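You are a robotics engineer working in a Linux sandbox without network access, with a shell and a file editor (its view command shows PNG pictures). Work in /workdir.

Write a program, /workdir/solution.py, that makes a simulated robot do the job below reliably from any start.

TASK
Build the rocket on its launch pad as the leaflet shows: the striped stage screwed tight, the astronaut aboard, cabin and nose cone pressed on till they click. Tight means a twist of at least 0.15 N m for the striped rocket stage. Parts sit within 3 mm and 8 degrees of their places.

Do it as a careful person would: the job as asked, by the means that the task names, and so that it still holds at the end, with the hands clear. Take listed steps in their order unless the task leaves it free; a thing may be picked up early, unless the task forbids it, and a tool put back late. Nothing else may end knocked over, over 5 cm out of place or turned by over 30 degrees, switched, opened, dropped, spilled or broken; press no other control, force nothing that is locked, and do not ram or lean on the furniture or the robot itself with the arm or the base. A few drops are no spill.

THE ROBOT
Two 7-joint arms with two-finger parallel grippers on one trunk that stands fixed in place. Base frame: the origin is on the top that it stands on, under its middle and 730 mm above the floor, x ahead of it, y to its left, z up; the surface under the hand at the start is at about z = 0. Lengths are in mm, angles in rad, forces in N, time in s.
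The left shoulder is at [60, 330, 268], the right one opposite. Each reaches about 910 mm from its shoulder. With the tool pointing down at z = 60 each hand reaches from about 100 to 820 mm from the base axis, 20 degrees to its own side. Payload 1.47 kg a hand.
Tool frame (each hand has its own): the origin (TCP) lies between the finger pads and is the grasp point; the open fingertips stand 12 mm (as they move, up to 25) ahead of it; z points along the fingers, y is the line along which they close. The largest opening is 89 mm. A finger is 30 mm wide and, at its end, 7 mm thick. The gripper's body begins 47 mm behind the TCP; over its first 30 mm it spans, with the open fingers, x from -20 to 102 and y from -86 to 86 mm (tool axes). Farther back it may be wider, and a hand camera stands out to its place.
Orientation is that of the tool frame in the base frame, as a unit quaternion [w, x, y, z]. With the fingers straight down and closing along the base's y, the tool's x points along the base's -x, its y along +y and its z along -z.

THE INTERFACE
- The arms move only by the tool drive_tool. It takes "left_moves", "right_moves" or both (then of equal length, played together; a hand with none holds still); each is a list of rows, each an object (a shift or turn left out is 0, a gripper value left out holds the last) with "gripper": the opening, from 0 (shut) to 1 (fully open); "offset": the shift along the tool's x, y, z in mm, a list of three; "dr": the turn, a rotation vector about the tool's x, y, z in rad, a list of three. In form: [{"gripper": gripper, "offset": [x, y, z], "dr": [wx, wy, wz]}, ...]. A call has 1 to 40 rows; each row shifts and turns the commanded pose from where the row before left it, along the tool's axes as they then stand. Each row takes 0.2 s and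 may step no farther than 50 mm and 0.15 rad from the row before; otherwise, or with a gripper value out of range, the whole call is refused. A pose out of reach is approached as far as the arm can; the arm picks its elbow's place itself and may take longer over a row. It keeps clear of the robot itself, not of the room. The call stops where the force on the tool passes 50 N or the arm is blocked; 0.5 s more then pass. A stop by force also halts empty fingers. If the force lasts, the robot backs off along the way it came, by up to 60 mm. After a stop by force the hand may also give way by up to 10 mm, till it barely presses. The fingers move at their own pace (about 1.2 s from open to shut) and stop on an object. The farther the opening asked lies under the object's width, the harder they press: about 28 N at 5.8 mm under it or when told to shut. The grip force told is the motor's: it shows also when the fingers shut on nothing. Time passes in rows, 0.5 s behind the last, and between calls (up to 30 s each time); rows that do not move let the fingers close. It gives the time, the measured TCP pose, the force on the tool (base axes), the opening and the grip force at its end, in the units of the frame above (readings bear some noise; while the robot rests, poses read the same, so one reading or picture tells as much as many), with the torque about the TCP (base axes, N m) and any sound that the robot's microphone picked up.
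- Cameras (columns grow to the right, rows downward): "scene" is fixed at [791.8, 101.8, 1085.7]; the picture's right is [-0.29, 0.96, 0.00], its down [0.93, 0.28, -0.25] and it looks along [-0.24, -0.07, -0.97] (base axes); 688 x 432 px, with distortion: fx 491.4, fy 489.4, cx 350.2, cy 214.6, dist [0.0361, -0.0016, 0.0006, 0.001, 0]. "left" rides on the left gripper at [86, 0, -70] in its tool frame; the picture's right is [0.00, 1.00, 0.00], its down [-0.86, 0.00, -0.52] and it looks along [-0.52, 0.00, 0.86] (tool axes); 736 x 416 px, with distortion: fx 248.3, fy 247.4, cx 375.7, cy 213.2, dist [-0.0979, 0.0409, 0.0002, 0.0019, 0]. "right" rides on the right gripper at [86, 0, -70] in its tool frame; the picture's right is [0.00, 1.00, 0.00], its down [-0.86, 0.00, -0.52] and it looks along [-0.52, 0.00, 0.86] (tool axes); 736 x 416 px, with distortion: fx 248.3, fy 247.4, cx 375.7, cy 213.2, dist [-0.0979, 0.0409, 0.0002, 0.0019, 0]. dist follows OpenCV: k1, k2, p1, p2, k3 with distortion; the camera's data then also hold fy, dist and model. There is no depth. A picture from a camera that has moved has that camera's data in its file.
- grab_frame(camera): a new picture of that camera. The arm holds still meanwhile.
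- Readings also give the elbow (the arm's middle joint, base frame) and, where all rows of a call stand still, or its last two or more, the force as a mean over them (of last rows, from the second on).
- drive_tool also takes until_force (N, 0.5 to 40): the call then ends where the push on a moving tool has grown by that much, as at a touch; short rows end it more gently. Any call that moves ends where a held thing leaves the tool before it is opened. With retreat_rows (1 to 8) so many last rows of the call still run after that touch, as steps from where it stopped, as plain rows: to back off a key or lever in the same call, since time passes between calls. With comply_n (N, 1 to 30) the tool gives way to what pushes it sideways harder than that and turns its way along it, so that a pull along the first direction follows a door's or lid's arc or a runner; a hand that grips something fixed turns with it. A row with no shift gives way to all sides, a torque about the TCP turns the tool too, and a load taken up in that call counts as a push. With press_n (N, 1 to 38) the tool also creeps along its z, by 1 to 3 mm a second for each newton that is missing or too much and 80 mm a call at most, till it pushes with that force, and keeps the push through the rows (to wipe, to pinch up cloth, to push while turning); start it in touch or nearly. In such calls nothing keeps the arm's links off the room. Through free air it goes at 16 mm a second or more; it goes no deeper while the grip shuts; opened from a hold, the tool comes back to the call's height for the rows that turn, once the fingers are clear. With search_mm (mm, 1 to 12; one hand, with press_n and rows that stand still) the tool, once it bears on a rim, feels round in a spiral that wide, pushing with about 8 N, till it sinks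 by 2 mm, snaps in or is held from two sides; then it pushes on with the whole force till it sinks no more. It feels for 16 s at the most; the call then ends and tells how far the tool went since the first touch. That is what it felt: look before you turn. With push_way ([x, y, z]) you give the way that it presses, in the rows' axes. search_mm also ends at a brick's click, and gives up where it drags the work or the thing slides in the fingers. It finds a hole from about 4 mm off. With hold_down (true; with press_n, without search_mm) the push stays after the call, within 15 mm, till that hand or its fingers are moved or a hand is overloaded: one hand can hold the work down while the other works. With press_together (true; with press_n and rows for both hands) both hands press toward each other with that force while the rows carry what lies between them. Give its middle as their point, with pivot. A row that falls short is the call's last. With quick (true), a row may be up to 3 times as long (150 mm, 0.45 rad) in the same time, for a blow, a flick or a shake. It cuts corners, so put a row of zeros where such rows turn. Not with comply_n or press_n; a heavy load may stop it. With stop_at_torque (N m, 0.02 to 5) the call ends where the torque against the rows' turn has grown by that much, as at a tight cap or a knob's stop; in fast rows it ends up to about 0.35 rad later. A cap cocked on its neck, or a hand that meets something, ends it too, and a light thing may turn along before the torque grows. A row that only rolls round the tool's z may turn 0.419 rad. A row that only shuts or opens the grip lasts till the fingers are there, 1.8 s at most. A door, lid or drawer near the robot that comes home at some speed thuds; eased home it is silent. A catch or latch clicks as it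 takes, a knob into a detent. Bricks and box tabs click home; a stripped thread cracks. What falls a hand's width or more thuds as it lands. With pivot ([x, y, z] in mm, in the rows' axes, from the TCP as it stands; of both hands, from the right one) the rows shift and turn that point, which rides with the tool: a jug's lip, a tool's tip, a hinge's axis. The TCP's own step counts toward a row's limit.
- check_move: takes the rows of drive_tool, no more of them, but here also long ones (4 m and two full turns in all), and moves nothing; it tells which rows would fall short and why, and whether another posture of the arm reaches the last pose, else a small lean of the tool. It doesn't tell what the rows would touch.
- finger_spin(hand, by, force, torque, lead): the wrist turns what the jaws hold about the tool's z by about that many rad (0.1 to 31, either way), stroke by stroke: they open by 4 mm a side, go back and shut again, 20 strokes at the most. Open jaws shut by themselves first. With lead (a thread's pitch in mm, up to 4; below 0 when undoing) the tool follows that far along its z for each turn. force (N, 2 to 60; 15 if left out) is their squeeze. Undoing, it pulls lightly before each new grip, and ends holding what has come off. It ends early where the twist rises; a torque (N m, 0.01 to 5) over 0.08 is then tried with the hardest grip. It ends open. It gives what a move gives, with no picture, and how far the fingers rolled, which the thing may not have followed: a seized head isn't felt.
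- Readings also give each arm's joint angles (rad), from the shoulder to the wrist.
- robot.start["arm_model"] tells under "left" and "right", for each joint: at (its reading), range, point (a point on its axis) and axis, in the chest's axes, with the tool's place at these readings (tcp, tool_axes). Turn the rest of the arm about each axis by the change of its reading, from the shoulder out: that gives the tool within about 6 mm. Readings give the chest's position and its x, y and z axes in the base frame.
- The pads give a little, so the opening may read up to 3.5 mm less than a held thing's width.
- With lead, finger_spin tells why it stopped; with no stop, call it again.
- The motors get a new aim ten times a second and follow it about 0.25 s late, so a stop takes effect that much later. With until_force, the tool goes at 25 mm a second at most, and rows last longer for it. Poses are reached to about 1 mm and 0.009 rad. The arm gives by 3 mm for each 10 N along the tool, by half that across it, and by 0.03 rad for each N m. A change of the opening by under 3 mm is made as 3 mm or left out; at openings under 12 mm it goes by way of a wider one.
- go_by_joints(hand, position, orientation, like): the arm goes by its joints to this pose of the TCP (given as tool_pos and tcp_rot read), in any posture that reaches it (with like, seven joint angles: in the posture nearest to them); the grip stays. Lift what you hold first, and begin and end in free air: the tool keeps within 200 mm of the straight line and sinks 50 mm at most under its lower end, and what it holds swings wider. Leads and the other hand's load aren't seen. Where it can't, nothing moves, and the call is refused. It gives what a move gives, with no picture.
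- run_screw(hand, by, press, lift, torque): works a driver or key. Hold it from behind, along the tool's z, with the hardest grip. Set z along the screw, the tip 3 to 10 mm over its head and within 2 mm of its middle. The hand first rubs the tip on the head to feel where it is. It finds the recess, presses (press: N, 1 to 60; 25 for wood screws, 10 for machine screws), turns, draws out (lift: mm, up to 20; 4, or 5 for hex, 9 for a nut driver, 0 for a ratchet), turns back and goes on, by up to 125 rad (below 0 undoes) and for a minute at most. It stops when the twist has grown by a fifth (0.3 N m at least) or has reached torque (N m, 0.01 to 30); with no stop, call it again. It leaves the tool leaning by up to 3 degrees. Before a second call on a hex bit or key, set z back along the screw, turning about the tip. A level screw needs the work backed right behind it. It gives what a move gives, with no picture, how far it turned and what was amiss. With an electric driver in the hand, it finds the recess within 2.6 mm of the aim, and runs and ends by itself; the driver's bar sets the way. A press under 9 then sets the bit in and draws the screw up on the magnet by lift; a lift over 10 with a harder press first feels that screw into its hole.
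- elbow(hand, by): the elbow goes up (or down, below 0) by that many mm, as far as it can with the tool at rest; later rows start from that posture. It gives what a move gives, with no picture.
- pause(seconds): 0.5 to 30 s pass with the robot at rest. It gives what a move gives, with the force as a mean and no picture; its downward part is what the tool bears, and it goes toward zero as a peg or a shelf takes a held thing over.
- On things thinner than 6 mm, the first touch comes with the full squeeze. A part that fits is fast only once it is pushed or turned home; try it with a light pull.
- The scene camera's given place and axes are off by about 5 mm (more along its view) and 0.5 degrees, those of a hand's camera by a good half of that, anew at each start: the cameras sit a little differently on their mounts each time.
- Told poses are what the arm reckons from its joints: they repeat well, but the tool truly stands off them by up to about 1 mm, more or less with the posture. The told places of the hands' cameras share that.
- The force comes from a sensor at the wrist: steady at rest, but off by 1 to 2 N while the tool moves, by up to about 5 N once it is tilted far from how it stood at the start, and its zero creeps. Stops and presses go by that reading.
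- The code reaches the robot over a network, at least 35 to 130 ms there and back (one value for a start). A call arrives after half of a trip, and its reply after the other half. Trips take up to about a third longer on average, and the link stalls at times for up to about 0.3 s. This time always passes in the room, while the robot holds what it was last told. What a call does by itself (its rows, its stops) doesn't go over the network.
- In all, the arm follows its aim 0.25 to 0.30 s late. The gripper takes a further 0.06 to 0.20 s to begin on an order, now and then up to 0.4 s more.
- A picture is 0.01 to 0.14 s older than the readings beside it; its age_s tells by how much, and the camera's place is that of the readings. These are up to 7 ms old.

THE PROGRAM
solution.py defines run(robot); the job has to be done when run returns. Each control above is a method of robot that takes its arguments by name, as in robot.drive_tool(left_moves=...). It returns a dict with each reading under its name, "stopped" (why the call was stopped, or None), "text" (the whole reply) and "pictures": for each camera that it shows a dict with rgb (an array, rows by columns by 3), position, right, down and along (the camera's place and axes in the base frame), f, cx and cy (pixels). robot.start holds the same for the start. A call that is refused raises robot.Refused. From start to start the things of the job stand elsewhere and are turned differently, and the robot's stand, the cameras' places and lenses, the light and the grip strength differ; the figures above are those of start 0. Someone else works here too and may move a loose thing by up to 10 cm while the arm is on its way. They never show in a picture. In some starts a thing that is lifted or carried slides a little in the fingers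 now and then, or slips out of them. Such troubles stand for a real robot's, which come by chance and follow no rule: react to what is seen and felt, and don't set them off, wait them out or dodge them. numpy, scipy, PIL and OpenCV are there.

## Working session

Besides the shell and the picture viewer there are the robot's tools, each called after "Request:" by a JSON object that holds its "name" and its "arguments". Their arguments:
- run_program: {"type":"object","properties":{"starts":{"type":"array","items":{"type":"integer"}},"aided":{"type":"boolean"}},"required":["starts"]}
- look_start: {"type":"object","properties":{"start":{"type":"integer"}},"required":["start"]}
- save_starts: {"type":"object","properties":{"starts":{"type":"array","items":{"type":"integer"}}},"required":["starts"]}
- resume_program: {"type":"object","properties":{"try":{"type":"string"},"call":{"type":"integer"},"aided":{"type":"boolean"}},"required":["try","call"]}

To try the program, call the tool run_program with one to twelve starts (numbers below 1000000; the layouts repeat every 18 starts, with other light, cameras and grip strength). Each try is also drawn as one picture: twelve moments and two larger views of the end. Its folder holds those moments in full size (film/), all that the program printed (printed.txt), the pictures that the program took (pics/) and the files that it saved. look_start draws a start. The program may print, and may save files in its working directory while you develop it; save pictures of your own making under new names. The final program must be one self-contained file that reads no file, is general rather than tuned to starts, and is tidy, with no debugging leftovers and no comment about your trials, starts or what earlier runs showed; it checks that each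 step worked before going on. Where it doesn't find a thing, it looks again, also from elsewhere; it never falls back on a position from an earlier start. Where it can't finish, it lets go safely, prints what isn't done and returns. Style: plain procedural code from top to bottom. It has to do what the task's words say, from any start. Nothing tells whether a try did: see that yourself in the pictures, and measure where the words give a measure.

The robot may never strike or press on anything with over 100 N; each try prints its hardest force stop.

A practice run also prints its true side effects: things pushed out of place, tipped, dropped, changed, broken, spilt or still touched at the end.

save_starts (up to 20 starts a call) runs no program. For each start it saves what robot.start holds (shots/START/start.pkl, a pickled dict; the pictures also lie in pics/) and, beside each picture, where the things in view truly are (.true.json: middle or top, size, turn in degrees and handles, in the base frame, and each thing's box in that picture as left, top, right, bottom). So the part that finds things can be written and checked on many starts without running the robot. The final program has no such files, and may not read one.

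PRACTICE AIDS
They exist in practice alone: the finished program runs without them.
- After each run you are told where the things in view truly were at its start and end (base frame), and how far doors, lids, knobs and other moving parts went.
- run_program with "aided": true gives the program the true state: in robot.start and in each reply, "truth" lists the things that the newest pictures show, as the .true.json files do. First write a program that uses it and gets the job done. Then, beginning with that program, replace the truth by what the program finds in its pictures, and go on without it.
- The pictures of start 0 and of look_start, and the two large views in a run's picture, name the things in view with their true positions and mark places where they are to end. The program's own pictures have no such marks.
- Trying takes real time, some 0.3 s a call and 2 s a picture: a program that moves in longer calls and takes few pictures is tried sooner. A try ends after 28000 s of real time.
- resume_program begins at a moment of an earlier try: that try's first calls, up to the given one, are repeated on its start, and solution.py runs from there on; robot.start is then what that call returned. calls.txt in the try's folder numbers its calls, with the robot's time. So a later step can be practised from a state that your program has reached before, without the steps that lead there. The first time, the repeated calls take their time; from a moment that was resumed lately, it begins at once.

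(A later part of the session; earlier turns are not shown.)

```bash
cd /workdir && ls src tmp runs | head -120 && wc -l src/*.py && cat build.sh
```

```text
runs:
002_start1
003_start0
004_start0
005_start0
006_start0
007_start0
008_start0
009_start0
010_start0
011_start0
012_start0
013_start0
014_start0
015_start0
015_start14
016_start18
016_start19
016_start20
016_start21
016_start22
016_start23
016_start24
016_start25
016_start26
017_start27
017_start28
017_start29
017_start30
017_start31
017_start32
017_start33
017_start34
017_start35
018_start19
018_start21
019_start0
020_start22
020_start23

src:
a_head.py
b_shapes.py
c_parts.py
d_vision.py
e_arms.py
f_look.py
g_find.py
h_locate.py
i_grasp.py
j_build.py
m_main.py
z_dev.py

tmp:
a.png
all15.sh
b.png
b1.png
b2.png
b3.png
cal0.pkl
cal_018_start19.pkl
cal_018_start21.pkl
core0.py
dev.py
ed.py
kin.py
lag.py
m0.png
m1.png
m2.png
mont.py
o1.txt
o2.txt
stop.py
t1.py
t10.py
t11.py
t12.py
t13.py
t14.py
t15.py
t16.py
t17.py
t18.py
t19.py
t2.py
t20.py
t21.py
t22.py
t23.py
t24.py
t25.py
t3.py
t4.py
t5.py
t6.py
t7.py
t8.py
t9.py
tab.py
   85 src/a_head.py
  167 src/b_shapes.py
   82 src/c_parts.py
  103 src/d_vision.py
  283 src/e_arms.py
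  101 src/f_look.py
  245 src/g_find.py
  165 src/h_locate.py
  185 src/i_grasp.py
  250 src/j_build.py
   49 src/m_main.py
  114 src/z_dev.py
 1829 total
#!/bin/bash
# build.sh [patch file]  -> solution.py (dev) ; "build.sh final" leaves the dev wrapper and "# DEV" lines out
cd /workdir
if [ "$1" = final ]; then cat src/[a-m]_*.py | grep -v '# DEV$' > solution.py
else cat src/[a-m]_*.py src/z_dev.py $1 > solution.py; fi
python3 -m py_compile solution.py && wc -l solution.py
```

```bash
cd /workdir && cat src/a_head.py src/b_shapes.py src/c_parts.py
```

```text
"""Builds the toy rocket on its launch pad with two arms.

Lengths are in mm, angles in rad, forces in N. A pose is a 4 x 4 matrix. Every part is found by
fitting its known shape to the edges in pictures of the hand cameras: where it lies, how it sits
in the fingers and where it has come to rest on the rocket.
"""
import itertools

import cv2
import numpy as np
from scipy.optimize import linear_sum_assignment
from scipy.spatial.transform import Rotation

X, Y, Z = np.eye(3)
HANDS = ("left", "right")


# ------------------------------------------------------------------------------------ geometry

def unit(v):
    v = np.asarray(v, float)
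    return v / (np.linalg.norm(v, axis=-1, keepdims=True) + 1e-12)


def turn(vector):
    """Rotation matrix of a rotation vector."""
    return cv2.Rodrigues(np.asarray(vector, float))[0]


def turn_vector(matrix):
    return Rotation.from_matrix(matrix).as_rotvec()


def frame(origin=(0, 0, 0), axes=np.eye(3)):
    pose = np.eye(4)
    pose[:3, :3], pose[:3, 3] = axes, origin
    return pose


def shift(x=0.0, y=0.0, z=0.0):
    return frame((x, y, z))


def spin(angle, axis=Z):
    return frame(axes=turn(angle * axis))


def inverse(pose):
    return frame(-pose[:3, :3].T @ pose[:3, 3], pose[:3, :3].T)


def carry(pose, points):
    return points @ pose[:3, :3].T + pose[:3, 3]


def angle_between(a, b):
    return float(np.arccos(np.clip(unit(a) @ unit(b), -1, 1)))


def swing(a, b):
    """The smallest rotation that takes direction a to direction b."""
    normal = np.cross(unit(a), unit(b))
    if np.linalg.norm(normal) < 1e-9:
        normal = np.cross(a, X if abs(a[0]) < 0.9 else Y)
    return turn(unit(normal) * angle_between(a, b))


def wrap(angle, period=2 * np.pi):
    return (angle + period / 2) % period - period / 2


def heading(vector):
    return float(np.arctan2(vector[1], vector[0]))


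def level(angle):
    """The horizontal direction with this heading."""
    return np.array([np.cos(angle), np.sin(angle), 0.0])


def moved(pose, step, about):
    """The pose shifted by step[:3] and turned by the rotation vector step[3:] about a point."""
    rotation = turn(step[3:])
    return frame(about + step[:3] - rotation @ about, rotation) @ pose


# -------------------------------------------------------------------------------------- shapes

def section(polygons):
    """A table of the depth (below 0: distance) of points in a plane figure."""
    corners = np.vstack(polygons)
    pitch = max(0.25, np.ptp(corners, axis=0).max() / 300)
    low, high = corners.min(0) - 24 * pitch, corners.max(0) + 24 * pitch
    grid = np.stack(np.meshgrid(*[np.arange(a, b, pitch) for a, b in zip(low, high)], indexing="ij"), -1)
    distance, inside = np.full(grid.shape[:2], np.inf), np.zeros(grid.shape[:2], bool)
    for polygon in polygons:
        for a, b in zip(polygon, np.roll(polygon, -1, 0)):
            side, offset = b - a, grid - a
            share = np.clip(offset @ side / (side @ side + 1e-12), 0, 1)
            distance = np.minimum(distance, np.linalg.norm(offset - share[..., None] * side, axis=-1))
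            spanned = (a[1] > grid[..., 1]) != (b[1] > grid[..., 1])
            inside ^= spanned & ((offset[..., 0] * side[1] < offset[..., 1] * side[0]) == (side[1] > 0))
    return dict(low=low, pitch=pitch, table=np.where(inside, distance, -distance).astype(np.float32))


def section_depth(figure, u, v):
    i, j = (u - figure["low"][0]) / figure["pitch"], (v - figure["low"][1]) / figure["pitch"]
    rows, columns = figure["table"].shape
    ci, cj = np.clip(i, 0, rows - 1), np.clip(j, 0, columns - 1)
    inner, beyond = figure["table"][(ci + 0.5).astype(int), (cj + 0.5).astype(int)], np.hypot(i - ci, j - cj) * figure["pitch"]
    return np.where(beyond > 0, -np.hypot(inner, beyond), inner)


def spread(a, b, spacing):
    """Evenly spaced points between a and b."""
    count = max(1, round(np.linalg.norm(b - a) / spacing))
    return a + (np.arange(count)[:, None] + 0.5) / count * (b - a)


def circle(radius, height, spacing):
    count = max(12, round(2 * np.pi * radius / spacing))
    out = np.array([level(a) for a in (np.arange(count) + 0.5) * 2 * np.pi / count])
    return radius * out + height * Z, out


def lathe(corners, spacing=2.5, clear=False):
    """A turned piece. Its outline runs from the bottom up and outside first, as (radius, height,
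    colour of the side that begins there); sides without a colour are not looked for."""
    outline = np.array([corner[:2] for corner in corners], float)
    paints = [corner[2] for corner in corners]
    sides = np.roll(outline, -1, 0) - outline
    normals = unit(sides[:, ::-1] * [1, -1])
    piece = dict(edges=[], walls=[], skin=[], clear=clear, cut=False, frame=None)
    for k, (radius, height) in enumerate(outline):
        sharp = normals[k] @ normals[k - 1] < 0.68 or paints[k] != paints[k - 1]
        if radius > 0 and sharp and (paints[k] or paints[k - 1]):
            points, out = circle(radius, height, spacing)
            piece["edges"].append(np.hstack([points, np.cross(Z, out)]))
        if paints[k]:
            if normals[k, 0] > 0.3:
                piece["walls"] += [[*at, *normals[k]] for at in spread(outline[k], outline[k] + sides[k], spacing)]
            for r, z in spread(outline[k], outline[k] + sides[k], 2.4 * spacing):
                points, out = circle(r, z, 2.8 * spacing)
                piece["skin"] += [(p, normals[k, 0] * o + normals[k, 1] * Z, paints[k]) for p, o in zip(points, out)]
    mirrored = np.vstack([outline, outline[::-1] * [-1, 1]])
    solid = outline[0, 0] == 0 and outline[-1, 0] == 0
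    piece["figure"] = section([np.delete(mirrored, [len(outline), -1], 0) if solid else outline])
    piece["corners"] = np.vstack([circle(r, z, max(r, 1) / 4)[0] for r, z in outline])
    return piece


def prism(polygons, low, high, paint, pose=np.eye(4), spacing=2.5, cut=False):
    """A piece of even thickness: counter-clockwise polygons in x and y, from z = low to high."""
    polygons = [np.array(polygon, float) for polygon in polygons]
    piece = dict(edges=[], walls=[], skin=[], clear=False, cut=cut, frame=inverse(pose), span=(low, high),
                 figure=section(polygons))
    lines, skin = [], []
    for polygon in polygons:
        for a, b in zip(polygon, np.roll(polygon, -1, 0)):
            lines += [(np.r_[a, low], np.r_[b, low]), (np.r_[a, high], np.r_[b, high]), (np.r_[a, low], np.r_[a, high])]
            for at in spread(a, b, 2.4 * spacing):
                skin += [(p, np.cross(unit(np.r_[b - a, 0]), Z)) for p in spread(np.r_[at, low], np.r_[at, high], 2.4 * spacing)]
    corners = np.vstack(polygons)
    for at in itertools.product(*[spread(a, b, 2.4 * spacing)[:, 0] for a, b in zip(corners.min(0)[:, None], corners.max(0)[:, None])]):
        if section_depth(piece["figure"], *np.array(at)) > 1:
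            skin += [(np.r_[at, low], -Z), (np.r_[at, high], Z)]
    if paint:
        for a, b in lines:
            points = carry(pose, spread(a, b, spacing))
            piece["edges"].append(np.hstack([points, np.tile(pose[:3, :3] @ unit(b - a), (len(points), 1))]))
        piece["skin"] = [] if cut else [(carry(pose, p), pose[:3, :3] @ n, paint) for p, n in skin]
    piece["corners"] = carry(pose, np.array([a for line in lines for a in line]))
    return piece


def rectangle(x0, x1, y0, y1):
    return [(x0, y0), (x1, y0), (x1, y1), (x0, y1)]


def piece_depth(piece, points):
    if piece["frame"] is None:
        return section_depth(piece["figure"], np.hypot(points[..., 0], points[..., 1]), points[..., 2])
    local = carry(piece["frame"], points)
    across = section_depth(piece["figure"], local[..., 0], local[..., 1])
    along = np.minimum(local[..., 2] - piece["span"][0], piece["span"][1] - local[..., 2])
    return np.where((across < 0) & (along < 0), -np.hypot(across, along), np.minimum(across, along))


def depth(shape, points, opaque=False):
    """How deep points lie in a shape (below 0: how far outside it)."""
    result = np.full(points.shape[:-1], -np.inf)
    for piece in shape["pieces"]:
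        if not (opaque and piece["clear"]):
            inner = piece_depth(piece, points)
            result = np.minimum(result, -inner) if piece["cut"] else np.maximum(result, inner)
    return result


def assemble(*pieces):
    """A shape from pieces, with the edges and the coloured points that lie on its outside."""
    shape = dict(pieces=pieces)
    edges = [np.zeros((0, 6))]
    for piece in pieces:
        for points in piece["edges"]:
            keep = np.ones(len(points), bool)
            for other in pieces:
                if other is not piece and not piece["cut"]:
                    keep &= piece_depth(other, points[:, :3] * [0.99, 0.99, 1] if other["cut"] else points[:, :3]) < (-0.3 if other["cut"] else 0.3)
            edges.append(points[keep])
    skin = [spot for piece in pieces for spot in piece["skin"]]
    spots, normals = (np.array([spot[k] for spot in skin]).reshape(-1, 3) for k in (0, 1))
    outside = np.flatnonzero((depth(shape, spots + 0.8 * normals) < 0) & (depth(shape, spots - 0.6 * normals) > 0))
    outside = np.random.default_rng(0).permutation(outside)
    corners = np.vstack([piece["corners"] for piece in pieces if not piece["cut"]])
    middle = (corners.min(0) + corners.max(0)) / 2
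    shape.update(edges=np.vstack(edges), walls=np.array([w for piece in pieces for w in piece["walls"]]).reshape(-1, 4),
                 spots=spots[outside], normals=normals[outside], paints=np.array([spot[2] for spot in skin])[outside],
                 corners=corners, middle=middle, radius=np.linalg.norm(corners - middle, axis=1).max())
    return shape


def outline(shape, eye):
    """Points and directions of a shape's edges, and of its round walls as seen from an eye."""
    r, z, out, up = shape["walls"].T
    cosine = (r - up * (eye[2] - z) / out) / (np.hypot(*eye[:2]) + 1e-9)
    seen = np.abs(cosine) < 0.98
    parts = [shape["edges"]]
    for sign in (1, -1):
        angle = heading(eye) + sign * np.arccos(cosine[seen])
        c, s = np.cos(angle), np.sin(angle)
        parts.append(np.c_[r[seen] * c, r[seen] * s, z[seen], -up[seen] * c, -up[seen] * s, out[seen]])
    both = np.vstack(parts)
    return both[:, :3], both[:, 3:]


def hidden(points, eye, solids):
    """Which points are hidden from the eye by the solids, given as (shape, pose, least depth)."""
    covered = np.zeros(len(points), bool)
    for shape, pose, least in solids:
        back = inverse(pose)
        local, source = carry(back, points), carry(back, eye)
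        rays = unit(source - local)
        closest = ((shape["middle"] - local) * rays).sum(1)
        half = np.sqrt(np.maximum((shape["radius"] + 2) ** 2 - ((shape["middle"] - local) ** 2).sum(1) + closest ** 2, 0))
        near, far = np.maximum(closest - half, 0.8), np.minimum(closest + half, np.linalg.norm(source - local, axis=1))
        hit = np.flatnonzero((far > near) & ~covered)
        if len(hit):
            along = near[hit, None] + (far - near)[hit, None] * np.linspace(0, 1, 36) ** 1.3
            samples = (local[hit, None] + along[..., None] * rays[hit, None]).astype(np.float32)
            covered[hit] = depth(shape, samples, opaque=True).max(1) > least
    return covered


# --------------------------------------------------------------------------- the kit and the hand

UPRIGHT = frame(axes=np.array([X, Z, -Y]).T)
SIDEWAYS = frame(axes=np.array([Y, Z, X]).T)
T_SLOT = np.array([(13.2, -4.9), (17.9, -4.9), (17.9, -2.3), (23.9, -2.3), (23.9, 2.3), (17.9, 2.3), (17.9, 4.9), (13.2, 4.9)])
BOARD = prism([rectangle(-120, 120, -140, 140)], 0, 12, "slate", spacing=7)

SHAPES = {
    "pad": assemble(
        lathe([(0, 0, None), (68, 0, None), (68, 10.5, None), (67.2, 11, "grey"), (59.95, 12.1, "yellow"), (57.25, 12.1, "grey"),
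               (31.2, 12.1, "steel"), (0, 12.1, None)], 4),
        prism([rectangle(-6, 6, -6, 6)], 12, 84.4, "steel"),
        lathe([(0, 84, None), (4, 84, None), (4, 91, "steel"), (4, 101.8, "steel"), (3, 104.4, "steel"), (0, 104.4, None)], 1.5)),
    "nozzle": assemble(lathe([(8.7, 0, "black"), (20.7, 0, "black"), (20.7, 8, "black"), (14, 24, "black"), (8.7, 24, None)], 2)),
    "tail": assemble(
        lathe([(0, 0, "white"), (24.1, 0, "white"), (24.1, 44, "white"), (0, 44, None)]),
        prism([T_SLOT @ turn(k * np.pi / 2 * Z)[:2, :2] for k in range(4)], 4.7, 44.01, "white", cut=True),
        prism([rectangle(-6.15, 6.15, -6.15, 6.15)], -0.01, 44.01, "white", cut=True)),
    "fin": assemble(
        prism([[(4.2, 22.3), (12, 20.6), (34, 0), (45, 0), (45, 32.3), (22, 55.6), (11.4, 60), (4.2, 60)]], -2, 2, "red", UPRIGHT, 2),
        prism([rectangle(0, 4.2, 22.3, 60)], -4.6, 4.6, "red", UPRIGHT, 2)),
    "ring": assemble(lathe([(8.8, 0, "blue"), (26, 0, "blue"), (26, 9.9, "blue"), (8.8, 9.9, None)])),
    "stage": assemble(lathe([(4.5, 0, "white"), (24, 0, "white"), (24, 30, "red"), (24, 37.9, "white"), (24, 50, "white"),
                             (17, 50, "white"), (17, 55.5, "white"), (15.5, 57, "white"), (0, 57, None), (0, 16, None), (4.5, 16, None)])),
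    "cabin": assemble(
        lathe([(0, 7, None), (17.3, 7, None), (17.3, 0, "blue"), (24, 0, "blue"), (24, 11.8, "blue"), (11.9, 11.8, "blue"), (11.9, 16.7, "blue"), (9.7, 16.7, None),
               (9.7, 11.8, None), (0, 11.8, None)]),
        lathe([(21, 11.8, None), (24, 11.8, "glass"), (24, 40, "glass"), (21, 40, None)], clear=True)),
    "astronaut": assemble(lathe([(0, 0, "orange"), (8.9, 0, "orange"), (8.9, 4.6, "orange"), (7.75, 8.6, "orange"), (8.75, 23.5, "orange"),
                                 (5.7, 29.9, "white"), (7.0, 32.4, "white"), (7.9, 34.9, "black"), (7.9, 39.5, "white"),
                                 (7.6, 42, "white"), (4.3, 46, "white"), (0, 46, None)], 1.5)),
    "nose": assemble(lathe([(24.4, 0, "red"), (27.45, 0, "red"), (27.6, 10, "red"), (26.1, 20, "red"), (23.25, 30, "red"), (19.25, 40, "red"),
                            (14.5, 50, "red"), (8.5, 60, "red"), (1.1, 69.4, "red"), (0, 69.4, None), (0, 30, None), (12.2, 30, None),
                            (12.2, 7, "red"), (24.4, 7, None)])),
    "hull board": assemble(BOARD),
    "fin board": assemble(BOARD, prism([rectangle(-95, -25, -90, 110)], 12, 34, "wood", spacing=6)),
    "leaflet": assemble(prism([[(-92, 0), (96, 0), (10, 180)]], -205, 205, None, SIDEWAYS),
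                        prism([[(-94, 0), (52, 259), (50, 260), (-96, 1)]], -210, 210, "paper", SIDEWAYS, 12)),
    "stand": assemble(lathe([(0, 0, None), (52, 0, None), (52, 70, None), (25, 100, None), (25, 900, None), (0, 900, None)]),
                      *[prism([circle(66, 0, 25)[0][:, :2] + (60, y)], 0, 150, None) for y in (-330, 330)]),
}
FINS = ("fin 1", "fin 2", "fin 3", "fin 4")

CAMERA_MOUNT = frame((86, 0, -70), np.array([[0, 1, 0], [-0.8559, 0, -0.5172], [-0.5172, 0, 0.8559]]).T)
FINGER = assemble(prism([[(0, 0), (0, -42), (6, -60), (40, -85), (52, -68), (22, -42), (10, -38), (10, -17), (7.5, -15), (7.5, 0)]],
                        -15, 15, None, SIDEWAYS))
FULL_GAP = 89.0

# The outline of an open finger as the hand's camera sees it: lines in the tool frame, with the way out of the finger.
FINGER_LINES = np.array([((-14.9, 44.4, -22), (-14.9, 44.4, 6), -2 * X), ((-10, 44.4, 9.7), (10, 44.4, 9.7), 2 * Z),
                         ((14, 47.2, 10.2), (14, 50, 10.2), Z), ((14, 52.3, -3), (14, 52.3, 9), Y), ((14, 53.4, -26), (14, 53.4, -11), Y)])
FINGER_POINTS, FINGER_TANGENTS, FINGER_OUTWARD = np.array([(point, unit(b - a), out) for side in (1, -1) for a, b, out in FINGER_LINES * [1, side, 1]
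                                                           for point in spread(a, b, 1.5)]).transpose(1, 0, 2)

STATE = {"mount error": {camera: np.eye(4) for camera in HANDS + ("scene",)}, "things": {}, "aim": {},
         "held": dict.fromkeys(HANDS), "tare": dict.fromkeys(HANDS, np.zeros(6)), "clicks": 0, "table": {},
         "not there": [], "rocket": []}


def kind_of(name):
    return "fin" if name in FINS else name


def finger_reach(gap):
    """How far the fingertips stand ahead of the TCP at an opening."""
    return float(np.sqrt(55 ** 2 - (gap / 2 - 9) ** 2) - 29.8)


def finger_poses(gap):
    return [spin(angle) @ shift(0, gap / 2, finger_reach(gap)) for angle in (0, np.pi)]


def hand_balls(gap):
    """Balls (x, y, z, radius) in the tool frame that cover the hand."""
    finger = [(x, 3.5, z, 3.5) for x in (-11.5, -4, 4, 11.5) for z in (-3.5, -10)]
    finger += [(x, 6.5, z, 7) for x in (-9, 0, 9) for z in (-18, -27, -36)] + [(0, 14, -50, 17), (0, 27, -64, 17), (0, 37, -74, 19)]
    balls = [(x, side * (y + gap / 2), z + finger_reach(gap), r) for x, y, z, r in finger for side in (1, -1)]
    balls += [(x, y, -58, 13) for x in (-12, 12) for y in (-42, -21, 0, 21, 42)] + [(0, y, -82, 31) for y in (-27, 0, 27)]
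    balls += [(0, y, z, 41) for y in (-18, 18) for z in (-112, -145)] + [(0, 0, -180, 48)]
    balls += [(92, 0, -81, 25), (68, 0, -98, 14), (50, 0, -110, 14)]
    return np.array(balls, float)
```

```bash
cd /workdir && cat src/d_vision.py src/e_arms.py
```

```text
# ------------------------------------------------------------------------------------ pictures

def make_view(picture, camera, gap=None):
    """What is kept of a picture. A hand camera's place also tells the tool's pose."""
    u, _, v = np.linalg.svd(np.array([picture["right"], picture["down"], picture["along"]], float).T)
    told = frame(picture["position"], u @ v)
    rgb = cv2.GaussianBlur(np.asarray(picture["rgb"], np.float32), (0, 0), 0.6)
    view = dict(camera=camera, told=told, rgb=rgb, focal=np.array([picture["f"], picture.get("fy", picture["f"])]),
                centre=np.array([picture["cx"], picture["cy"]]), dist=picture.get("dist", np.zeros(5)), blockers=[])
    if camera in HANDS:
        view["tool"] = told @ inverse(CAMERA_MOUNT)
        view["blockers"] = [(FINGER, view["tool"] @ pose, -1.2) for pose in finger_poses(gap)]
    mask_robot(view)
    return view


def camera_pose(view):
    return view["told"] @ STATE["mount error"][view["camera"]]


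def project(view, points):
    local = carry(inverse(camera_pose(view)), points)
    x, y = (local[..., k] / np.maximum(local[..., 2], 1) for k in (0, 1))
    k1, k2, p1, p2, k3 = view["dist"]
    square = np.minimum(x * x + y * y, 4)
    radial = 1 + square * (k1 + square * (k2 + square * k3))
    bent = [x * radial + 2 * p1 * x * y + p2 * (square + 2 * x * x), y * radial + p1 * (square + 2 * y * y) + 2 * p2 * x * y]
    return np.stack(bent, -1) * view["focal"] + view["centre"]


def in_picture(view, pixels, margin=3):
    """Which pixels lie in the picture and are not taken by the palm or the other arm."""
    rows, columns = view["rgb"].shape[:2]
    u, v = (np.clip(pixels[..., k], 0, size - 1).astype(int) for k, size in enumerate((columns, rows)))
    return (u > margin) & (v > margin) & (u < columns - margin) & (v < rows - margin) & (view["unobstructed"][v, u] > 0)


def sample(image, pixels):
    pixels = pixels.astype(np.float32).reshape(len(pixels), -1, 2)
    return cv2.remap(image, pixels[..., 0], pixels[..., 1], cv2.INTER_LINEAR, borderMode=cv2.BORDER_REPLICATE)


def seen_outline(view, shape, pose, others=()):
    """The visible points of a shape's outline, with their directions."""
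    eye = camera_pose(view)[:3, 3]
    points, tangents = outline(shape, carry(inverse(pose), eye))
    points, tangents = carry(pose, points), tangents @ pose[:3, :3].T
    keep = in_picture(view, project(view, points)) & (np.abs((unit(eye - points) * tangents).sum(1)) < 0.97)
    points, tangents = points[keep], tangents[keep]
    keep = ~hidden(points, eye, view["blockers"] + [(shape, pose, 0.3), *others])
    return points[keep], tangents[keep]


def match_edges(view, points, tangents, reach):
    """Looks across the outline for the picture's edges. Gives for each point the pixels that it
    moves across its edge for a mm along x, y and z, the pixels to that edge and its clearness."""
    if len(points) == 0:
        return np.zeros((0, 3)), np.zeros(0), np.zeros(0)
    pixels = project(view, points[:, None] + 0.1 * np.vstack([np.zeros(3), np.eye(3)]))
    slopes = (pixels[:, 1:] - pixels[:, :1]) / 0.1
    along = unit(np.einsum("ni,nij->nj", tangents, slopes))
    across = along[:, ::-1] * [1, -1]
    offsets = np.arange(-reach - 1, reach + 1.1, 0.5)
    line = pixels[:, :1] + offsets[:, None] * across[:, None]
    before, after = (sample(view["rgb"], line + side * along[:, None]) for side in (-0.8, 0.8))
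    colour = (before + after) / 2
    change = np.linalg.norm(colour[:, 2:] - colour[:, :-2], axis=2)
    clean = change - 0.6 * np.linalg.norm(after - before, axis=2)[:, 1:-1]
    contrast = np.maximum(clean - 1.0, 0) / (0.035 * colour[:, 1:-1].mean(2) + 3.5)
    peak = (change[:, 1:-1] >= change[:, :-2]) & (change[:, 1:-1] > change[:, 2:])
    clearness = (contrast / (contrast + 1))[:, 1:-1] * peak
    best = np.argmax(clearness * np.exp(-0.9 * (offsets[2:-2] / reach) ** 2), 1)
    rows = np.arange(len(points))
    a, b, c = (change[rows, best + k] for k in range(3))
    distance = offsets[2:-2][best] + np.clip(0.25 * (a - c) / np.minimum(a - 2 * b + c, -1e-6), -0.25, 0.25)
    return np.einsum("nij,nj->ni", slopes, across), distance, clearness[rows, best]


def edge_rows(view, points, tangents, reach, about):
    """Weighted equations for a step of the outline: its shift, and its turn about a point."""
    slopes, distance, clearness = match_edges(view, points, tangents, reach)
    weight = clearness / (1 + (distance / (0.4 * reach)) ** 2) / (0.4 + 0.25 * reach)
    return np.hstack([slopes, np.cross(points - about, slopes)]) * weight[:, None], distance * weight


def fit(shape, pose, views, reaches=(5, 3, 2, 1.5), slack=(20, 20, 20, 0.5, 0.5, 0.5), axes=np.eye(3), others=(), riders=()):
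    """Moves a shape till its outline lies on the edges in the views. The slack tells how far it
    may be from the given pose, along and about the axes. Riders are shapes that move with it,
    with their poses in its frame."""
    stiffness = np.kron(np.eye(2), axes.T) / np.array(slack)[:, None]
    gone = np.zeros(6)
    for reach in reaches:
        group = [(shape, pose, 0.5)] + [(rider, pose @ offset, 0.5) for rider, offset in riders]
        seen = [(view, carry(inverse(pose), points), tangents @ pose[:3, :3]) for view in views for k, member in enumerate(group)
                for points, tangents in [seen_outline(view, *member[:2], [*group[:k], *group[k + 1:], *others])]]
        for _ in range(2):
            middle = carry(pose, shape["middle"])
            blocks = [edge_rows(view, carry(pose, points), tangents @ pose[:3, :3].T, reach, middle) for view, points, tangents in seen]
            blocks.append((stiffness, -stiffness @ gone))
            step = np.linalg.lstsq(np.vstack([b[0] for b in blocks]), np.concatenate([b[1] for b in blocks]), rcond=None)[0]
            pose, gone = moved(pose, step, middle), gone + step
    return pose

# ---------------------------------------------------------------------------------------- arms

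JOINT_STIFFNESS = np.array([1.5, 1.5, 1.0, 1.0, 1.0, 0.8, 0.8]) * 1e6
TOOL_GIVE = np.array([0.12, 0.12, 0.25])


class Trouble(Exception):
    """A step that did not work."""


def arm_chain(hand, joints):
    """Tool poses, and a point on each joint's axis with that axis, for rows of joint angles."""
    model = STATE["arms"][hand]
    rotation, origin = np.tile(np.eye(3), (len(joints), 1, 1)), np.tile(STATE["chest"], (len(joints), 1))
    points, axes = [], []
    for point, axis, angle in zip(np.array(model["point"]), unit(model["axis"]), (joints - model["at"]).T):
        points.append(rotation @ point + origin)
        axes.append(rotation @ axis)
        cross = np.cross(np.eye(3), axis)
        rotation = rotation @ (np.eye(3) + np.sin(angle)[:, None, None] * cross + (1 - np.cos(angle))[:, None, None] * (cross @ cross))
        origin = points[-1] - rotation @ point
    tools = np.tile(np.eye(4), (len(joints), 1, 1))
    tools[:, :3, :3], tools[:, :3, 3] = rotation @ np.array(model["tool_axes"]).T, rotation @ model["tcp"] + origin
    return tools, np.stack(points, 1), np.stack(axes, 1)


def solve_joints(hand, goals, joints, rounds=30):
    """Joint angles for tool poses, from first guesses whose third joint stays. Also gives how
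    awkward each posture is: infinite if it misses its goal or lies at a limit or a singularity."""
    joints, free = joints.copy(), [0, 1, 3, 4, 5, 6]
    for _ in range(rounds):
        tools, points, axes = arm_chain(hand, joints)
        miss = np.hstack([(goals - tools)[:, :3, 3] / 300, turn_vector(goals[:, :3, :3] @ tools[:, :3, :3].transpose(0, 2, 1))])
        slopes = np.concatenate([np.cross(axes, tools[:, None, :3, 3] - points) / 300, axes], 2)[:, free]
        step = np.linalg.solve(slopes @ slopes.transpose(0, 2, 1) + 2e-3 * np.eye(6), slopes @ miss[..., None])[..., 0]
        joints[:, free] += step * np.minimum(1, 0.5 / (np.abs(step).max(1, keepdims=True) + 1e-9))
    joints[:, ::2] = wrap(joints[:, ::2])
    low, high = np.array(STATE["arms"][hand]["range"]).T
    room = np.minimum(joints - low, high - joints).min(1)
    agility = np.linalg.svd(slopes, compute_uv=False)[:, -1]
    cost = (0.6 * np.abs(joints[:, 2]) + 0.25 * np.abs(joints[:, 4]) + 0.1 * joints[:, 6] ** 2 + 4 * np.maximum(0.6 - room, 0)
            + 12 * np.maximum(0.25 - agility, 0) + np.maximum(450 - points[:, 3, 2], 0) / 150)
    return joints, np.where((np.abs(miss).max(1) < 2e-3) & (room > 0.1) & (agility > 0.08) & (joints[:, 3] > 0.5), cost, np.inf)


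def other_hand(hand):
    return HANDS[hand == "left"]


def joint_angles(hand):
    return np.array(STATE["now"][hand + "_joint angles"], float)


def finger_gap(hand):
    return STATE["now"][hand + "_finger_gap"]


def arm_balls(hand, joints, gap, load=None):
    """Centres and radii of balls that cover the arm, its hand and a load, for rows of joint angles."""
    tools, points, _ = arm_chain(hand, joints)
    balls = hand_balls(gap)
    if load:
        spots = carry(load[1], load[0]["spots"])
        balls = np.vstack([balls, np.c_[spots, np.ones(len(spots))][::len(spots) // 40 + 1]])
    centres, radii = [balls[:, :3] @ tools[:, :3, :3].transpose(0, 2, 1) + tools[:, None, :3, 3]], [balls[:, 3]]
    for first, last, radius, shares in ((1, 2, 80, (0.4, 0.7, 1)), (3, 4, 78, (0, 0.25, 0.5, 0.75)), (4, 6, 62, (0, 0.5)), (6, 6, 52, (0,))):
        centres.append(points[:, None, first] + np.array(shares)[:, None] * (points[:, None, last] - points[:, None, first]))
        radii.append(np.full(len(shares), radius))
    return np.concatenate(centres, 1), np.concatenate(radii)


def clearances(hand, joints, gap=None, load=None, spare=()):
    """For rows of joint angles, the distances from the arm to the table, to the other arm and to
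    each thing that is not spared."""
    centres, radii = arm_balls(hand, joints, finger_gap(hand) if gap is None else gap, load)
    other = other_hand(hand)
    theirs, sizes = arm_balls(other, joint_angles(other)[None], finger_gap(other))
    apart = [(np.linalg.norm(centres - centre, axis=-1) - radii - size - 15).min(1)
             for centre, size in zip(theirs[0, sizes > 10], sizes[sizes > 10])]
    result = [(centres[..., 2] - radii * np.where(radii > 50, 1.4, 1)).min(1), np.min(apart, 0)]
    for name, thing in STATE["things"].items():
        if name not in spare and name not in STATE["held"].values():
            local = carry(inverse(thing["pose"]), centres)
            near = np.linalg.norm(local - thing["shape"]["middle"], axis=-1) < thing["shape"]["radius"] + radii + 60
            distance = np.full(near.shape, 200.0)
            distance[near] = -depth(thing["shape"], local[near])
            result.append((distance - radii).min(1))
    return np.array(result).T


def clearance(hand, joints, gap=None, load=None, spare=()):
    return clearances(hand, joints, gap, load, spare).min()


def postures(hand, goals, gap=None, load=None, spare=(), least=10):
    """The best posture for each tool pose and its cost, which grows as the clearance shrinks."""
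    goals = np.array(goals)
    model = STATE["arms"][hand]
    wrists = goals[:, :3, 3] - 220 * goals[:, :3, 2] - STATE["chest"] - model["point"][0]
    bearing = np.arctan2(wrists[:, 1], wrists[:, 0]) * model["axis"][0][2]
    best, costs = np.zeros((len(goals), 7)), np.full(len(goals), np.inf)
    for elbow, roll, bend in ((0, 0, 1.2), (0, 0, -0.8), (0, 1.4, 1.1), (0, -1.4, 1.1), (0.7, 0.5, 1.2), (-0.7, -0.5, 1.2),
                              (0.7, -1, 1), (-0.7, 1, 1)):
        open_ = np.flatnonzero(costs > 1.0)
        if len(open_) == 0:
            break
        seeds = np.tile([0, 0.3, elbow, 1.9, roll, bend, 0.0], (len(open_), 1))
        seeds[:, 0] = bearing[open_] - elbow
        twist = arm_chain(hand, seeds)[0][:, :3, :3].transpose(0, 2, 1) @ goals[open_, :3, :3]
        seeds[:, 6] = np.arctan2(twist[:, 1, 0] - twist[:, 0, 1], twist[:, 0, 0] + twist[:, 1, 1]) * np.sign(np.dot(model["axis"][6], model["tool_axes"][2]))
        joints, cost = solve_joints(hand, goals[open_], seeds)
        good = cost < costs[open_]
        if good.any():
            room = clearances(hand, joints[good], gap, load, spare)
            cost[good] += np.where(room < least, np.inf, (np.maximum(least + 12 - room, 0) / 8) ** 2).sum(1)
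        better = cost < costs[open_]
        best[open_[better]], costs[open_[better]] = joints[better], cost[better]
    return best, costs


def between(start, end, shares):
    """Poses on the straight way from one pose to another."""
    twist = turn_vector(end[:3, :3] @ start[:3, :3].T)
    return np.array([frame(start[:3, 3] + s * (end - start)[:3, 3], turn(s * twist) @ start[:3, :3]) for s in shares])


def straight_way(hand, joints, end):
    """The postures along a straight move of the tool, or None if the arm can't follow it."""
    start = arm_chain(hand, joints[None])[0][0]
    count = int(np.linalg.norm((end - start)[:3, 3]) / 12) + 2
    way, cost = solve_joints(hand, between(start, end, np.linspace(0, 1, count + 1)[1:]), np.tile(joints, (count, 1)), 12)
    return way if np.isfinite(cost).all() and np.abs(np.diff(np.vstack([joints, way]), axis=0)).max() < 0.35 else None


def act(control, **arguments):
    STATE["now"] = getattr(STATE["robot"], control)(**arguments)
    STATE["clicks"] += "snap" in STATE["now"]["text"]
    for hand, name in STATE["held"].items():
        if name:
            thing = STATE["things"][name]
            thing["pose"] = told_pose(hand) @ thing["in hand"]
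            if "left the tool" in STATE["now"]["text"] or finger_gap(hand) < 0.4 * thing["width"]:
                STATE["held"][hand], STATE["aim"][hand], thing["fallen"] = None, told_pose(hand), True
                raise Trouble(f"the {name} slipped out of the {hand} hand")
    return STATE["now"]


def told_pose(hand):
    w, x, y, z = STATE["now"][hand + "_tcp_rot"]
    return frame(STATE["now"][hand + "_tool_pos"], Rotation.from_quat([x, y, z, w]).as_matrix())


def drive(hand, goal, pace=40.0, twist=0.12, **options):
    """Moves the tool straight to a pose, by pace mm and twist rad a row at most. Gives the reply."""
    start = STATE["aim"][hand]
    count = int(max(np.linalg.norm((goal - start)[:3, 3]) / pace, np.linalg.norm(turn_vector(goal[:3, :3].T @ start[:3, :3])) / twist)) + 1
    way = between(start, goal, np.linspace(0, 1, count + 1))
    steps = [inverse(a) @ b for a, b in zip(way, way[1:])]
    rows = [{"offset": step[:3, 3].tolist(), "dr": turn_vector(step[:3, :3]).tolist()} for step in steps]
    for first in range(0, count, 40):
        reply = act("drive_tool", **{hand + "_moves": rows[first:first + 40]}, **options)
        if reply["stopped"]:
            break
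    told = told_pose(hand)
    line = unit((goal - start)[:3, 3])
    if reply["stopped"] and "on the row's line" in reply["stopped"]:
        share = line @ (told - start)[:3, 3] / (np.linalg.norm((goal - start)[:3, 3]) + 1e-9)
        STATE["aim"][hand] = between(start, goal, [share])[0]
    elif reply["stopped"] or "press_n" in options:
        STATE["aim"][hand] = told
    else:
        STATE["aim"][hand] = goal
    return reply


def felt(hand):
    """The force and the torque on the tool, beyond what it bore when it last hung free."""
    return np.r_[STATE["now"][hand + "_wrist_force"], STATE["now"][hand + "_wrist_torque"]] - STATE["tare"][hand]


def tare(hand):
    STATE["tare"][hand] = STATE["tare"][hand] + felt(hand)


def bear_down(hand, force, rounds=3):
    """Shifts the commanded pose till the tool pushes straight down with a force. The arm's joints
    give under it, which would otherwise push the work sideways."""
    for _ in range(rounds):
        excess = felt(hand)[:3] - force * Z
        if np.linalg.norm(excess) < 1.5:
            break
        (tool,), (points,), (axes,) = arm_chain(hand, joint_angles(hand)[None])
        levers = np.cross(axes, tool[:3, 3] - points)
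        give = levers.T @ (levers / JOINT_STIFFNESS[:, None]) + tool[:3, :3] * TOOL_GIVE @ tool[:3, :3].T
        drive(hand, shift(*give @ excess) @ STATE["aim"][hand], 2)


def set_gap(hand, gap):
    """Opens or shuts the fingers. Gives the opening that they come to."""
    act("drive_tool", **{hand + "_moves": [{"gripper": float(np.clip(gap / FULL_GAP, 0, 1))}]})
    return finger_gap(hand)


def load_of(hand):
    name = STATE["held"][hand]
    return name and (STATE["things"][name]["shape"], STATE["things"][name]["in hand"])


def plan_travel(hand, goal, target):
    """The lowest free way to a pose and posture: straight up, over by the joints, straight down.
    Gives the poses and postures between the legs."""
    start, joints, load = STATE["aim"][hand], joint_angles(hand), load_of(hand)
    ends = [clearance(hand, q[None], load=load) for q in (joints, target)]
    for margin in (22, 8):
        for height in (0, *range(int(min(start[2, 3], goal[2, 3])) + 25, 480, 25)):
            over = [shift(z=max(height - pose[2, 3], 0)) @ pose for pose in (start, goal)]
            legs = [straight_way(hand, q, top) if top[2, 3] > pose[2, 3] else q[None]
                    for q, pose, top in zip((joints, target), (start, goal), over)]
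            if any(leg is None or clearance(hand, leg, load=load) < min(end, margin) - 2 for leg, end in zip(legs, ends)):
                continue
            across = np.linspace(legs[0][-1], legs[1][-1], int(np.abs(legs[0][-1] - legs[1][-1]).max() / 0.04) + 3)
            if clearance(hand, across, load=load) >= margin:
                return over, legs[1][-1]
    return None


def swing_over(hand, pose, posture):
    """Goes by the joints to a pose and posture, in shorter hops if the whole way is refused."""
    for hops in (1, 3, 8):
        way = np.linspace(joint_angles(hand), posture, hops + 1)[1:]
        try:
            for joints, stop in zip(way, [*arm_chain(hand, way)[0][:-1], pose]):
                x, y, z, w = Rotation.from_matrix(stop[:3, :3]).as_quat().tolist()
                reply = act("go_by_joints", hand=hand, position=stop[:3, 3].tolist(), orientation=[w, x, y, z], like=joints.tolist())
                STATE["aim"][hand] = told_pose(hand) if reply["stopped"] else stop
                if reply["stopped"]:
                    break
            return reply
        except STATE["robot"].Refused:
            continue
    raise Trouble(f"the {hand} arm found no way to {pose[:3, 3].round()}")


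def travel(hand, goal, target=None):
    """Takes the hand to a pose through free air."""
    if target is None:
        (target,), (cost,) = postures(hand, [goal], load=load_of(hand), least=2)
        if not np.isfinite(cost):
            raise Trouble(f"the {hand} hand can't reach {goal[:3, 3].round()}")
    plan = plan_travel(hand, goal, target)
    if plan is None:
        raise Trouble(f"the {hand} hand has no free way to {goal[:3, 3].round()}")
    (first, second), posture = plan
    if first[2, 3] > STATE["aim"][hand][2, 3]:
        drive(hand, first)
    reply = swing_over(hand, second, posture)
    if not reply["stopped"] and second[2, 3] > goal[2, 3]:
        reply = drive(hand, goal)
    if reply["stopped"] or np.linalg.norm((told_pose(hand) - goal)[:3, 3]) > 4:
        raise Trouble(f"the {hand} hand did not get there: {reply['stopped']}")


def pointing_down(position, yaw, pitch=0.0):
    """A tool pose whose camera looks along the heading yaw; pitch raises the camera's side."""
    return shift(*position) @ spin(yaw) @ spin(np.pi + pitch, Y)


def looking_at(point, distance, yaw, pitch=0.0):
    """The tool pose from which the hand's camera has a point in the middle of its picture."""
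    return pointing_down(point, yaw, pitch) @ shift(*-carry(CAMERA_MOUNT, distance * Z))


def snap(camera):
    picture = STATE["robot"].grab_frame(camera=camera)["pictures"][camera]
    return make_view(picture, camera, finger_gap(camera) if camera in HANDS else None)


def begin(robot):
    STATE.update(robot=robot, now=robot.start, arms=robot.start["arm_model"], chest=np.array(robot.start["chest position"], float))
    for hand in HANDS:
        STATE["aim"][hand] = told_pose(hand)
```

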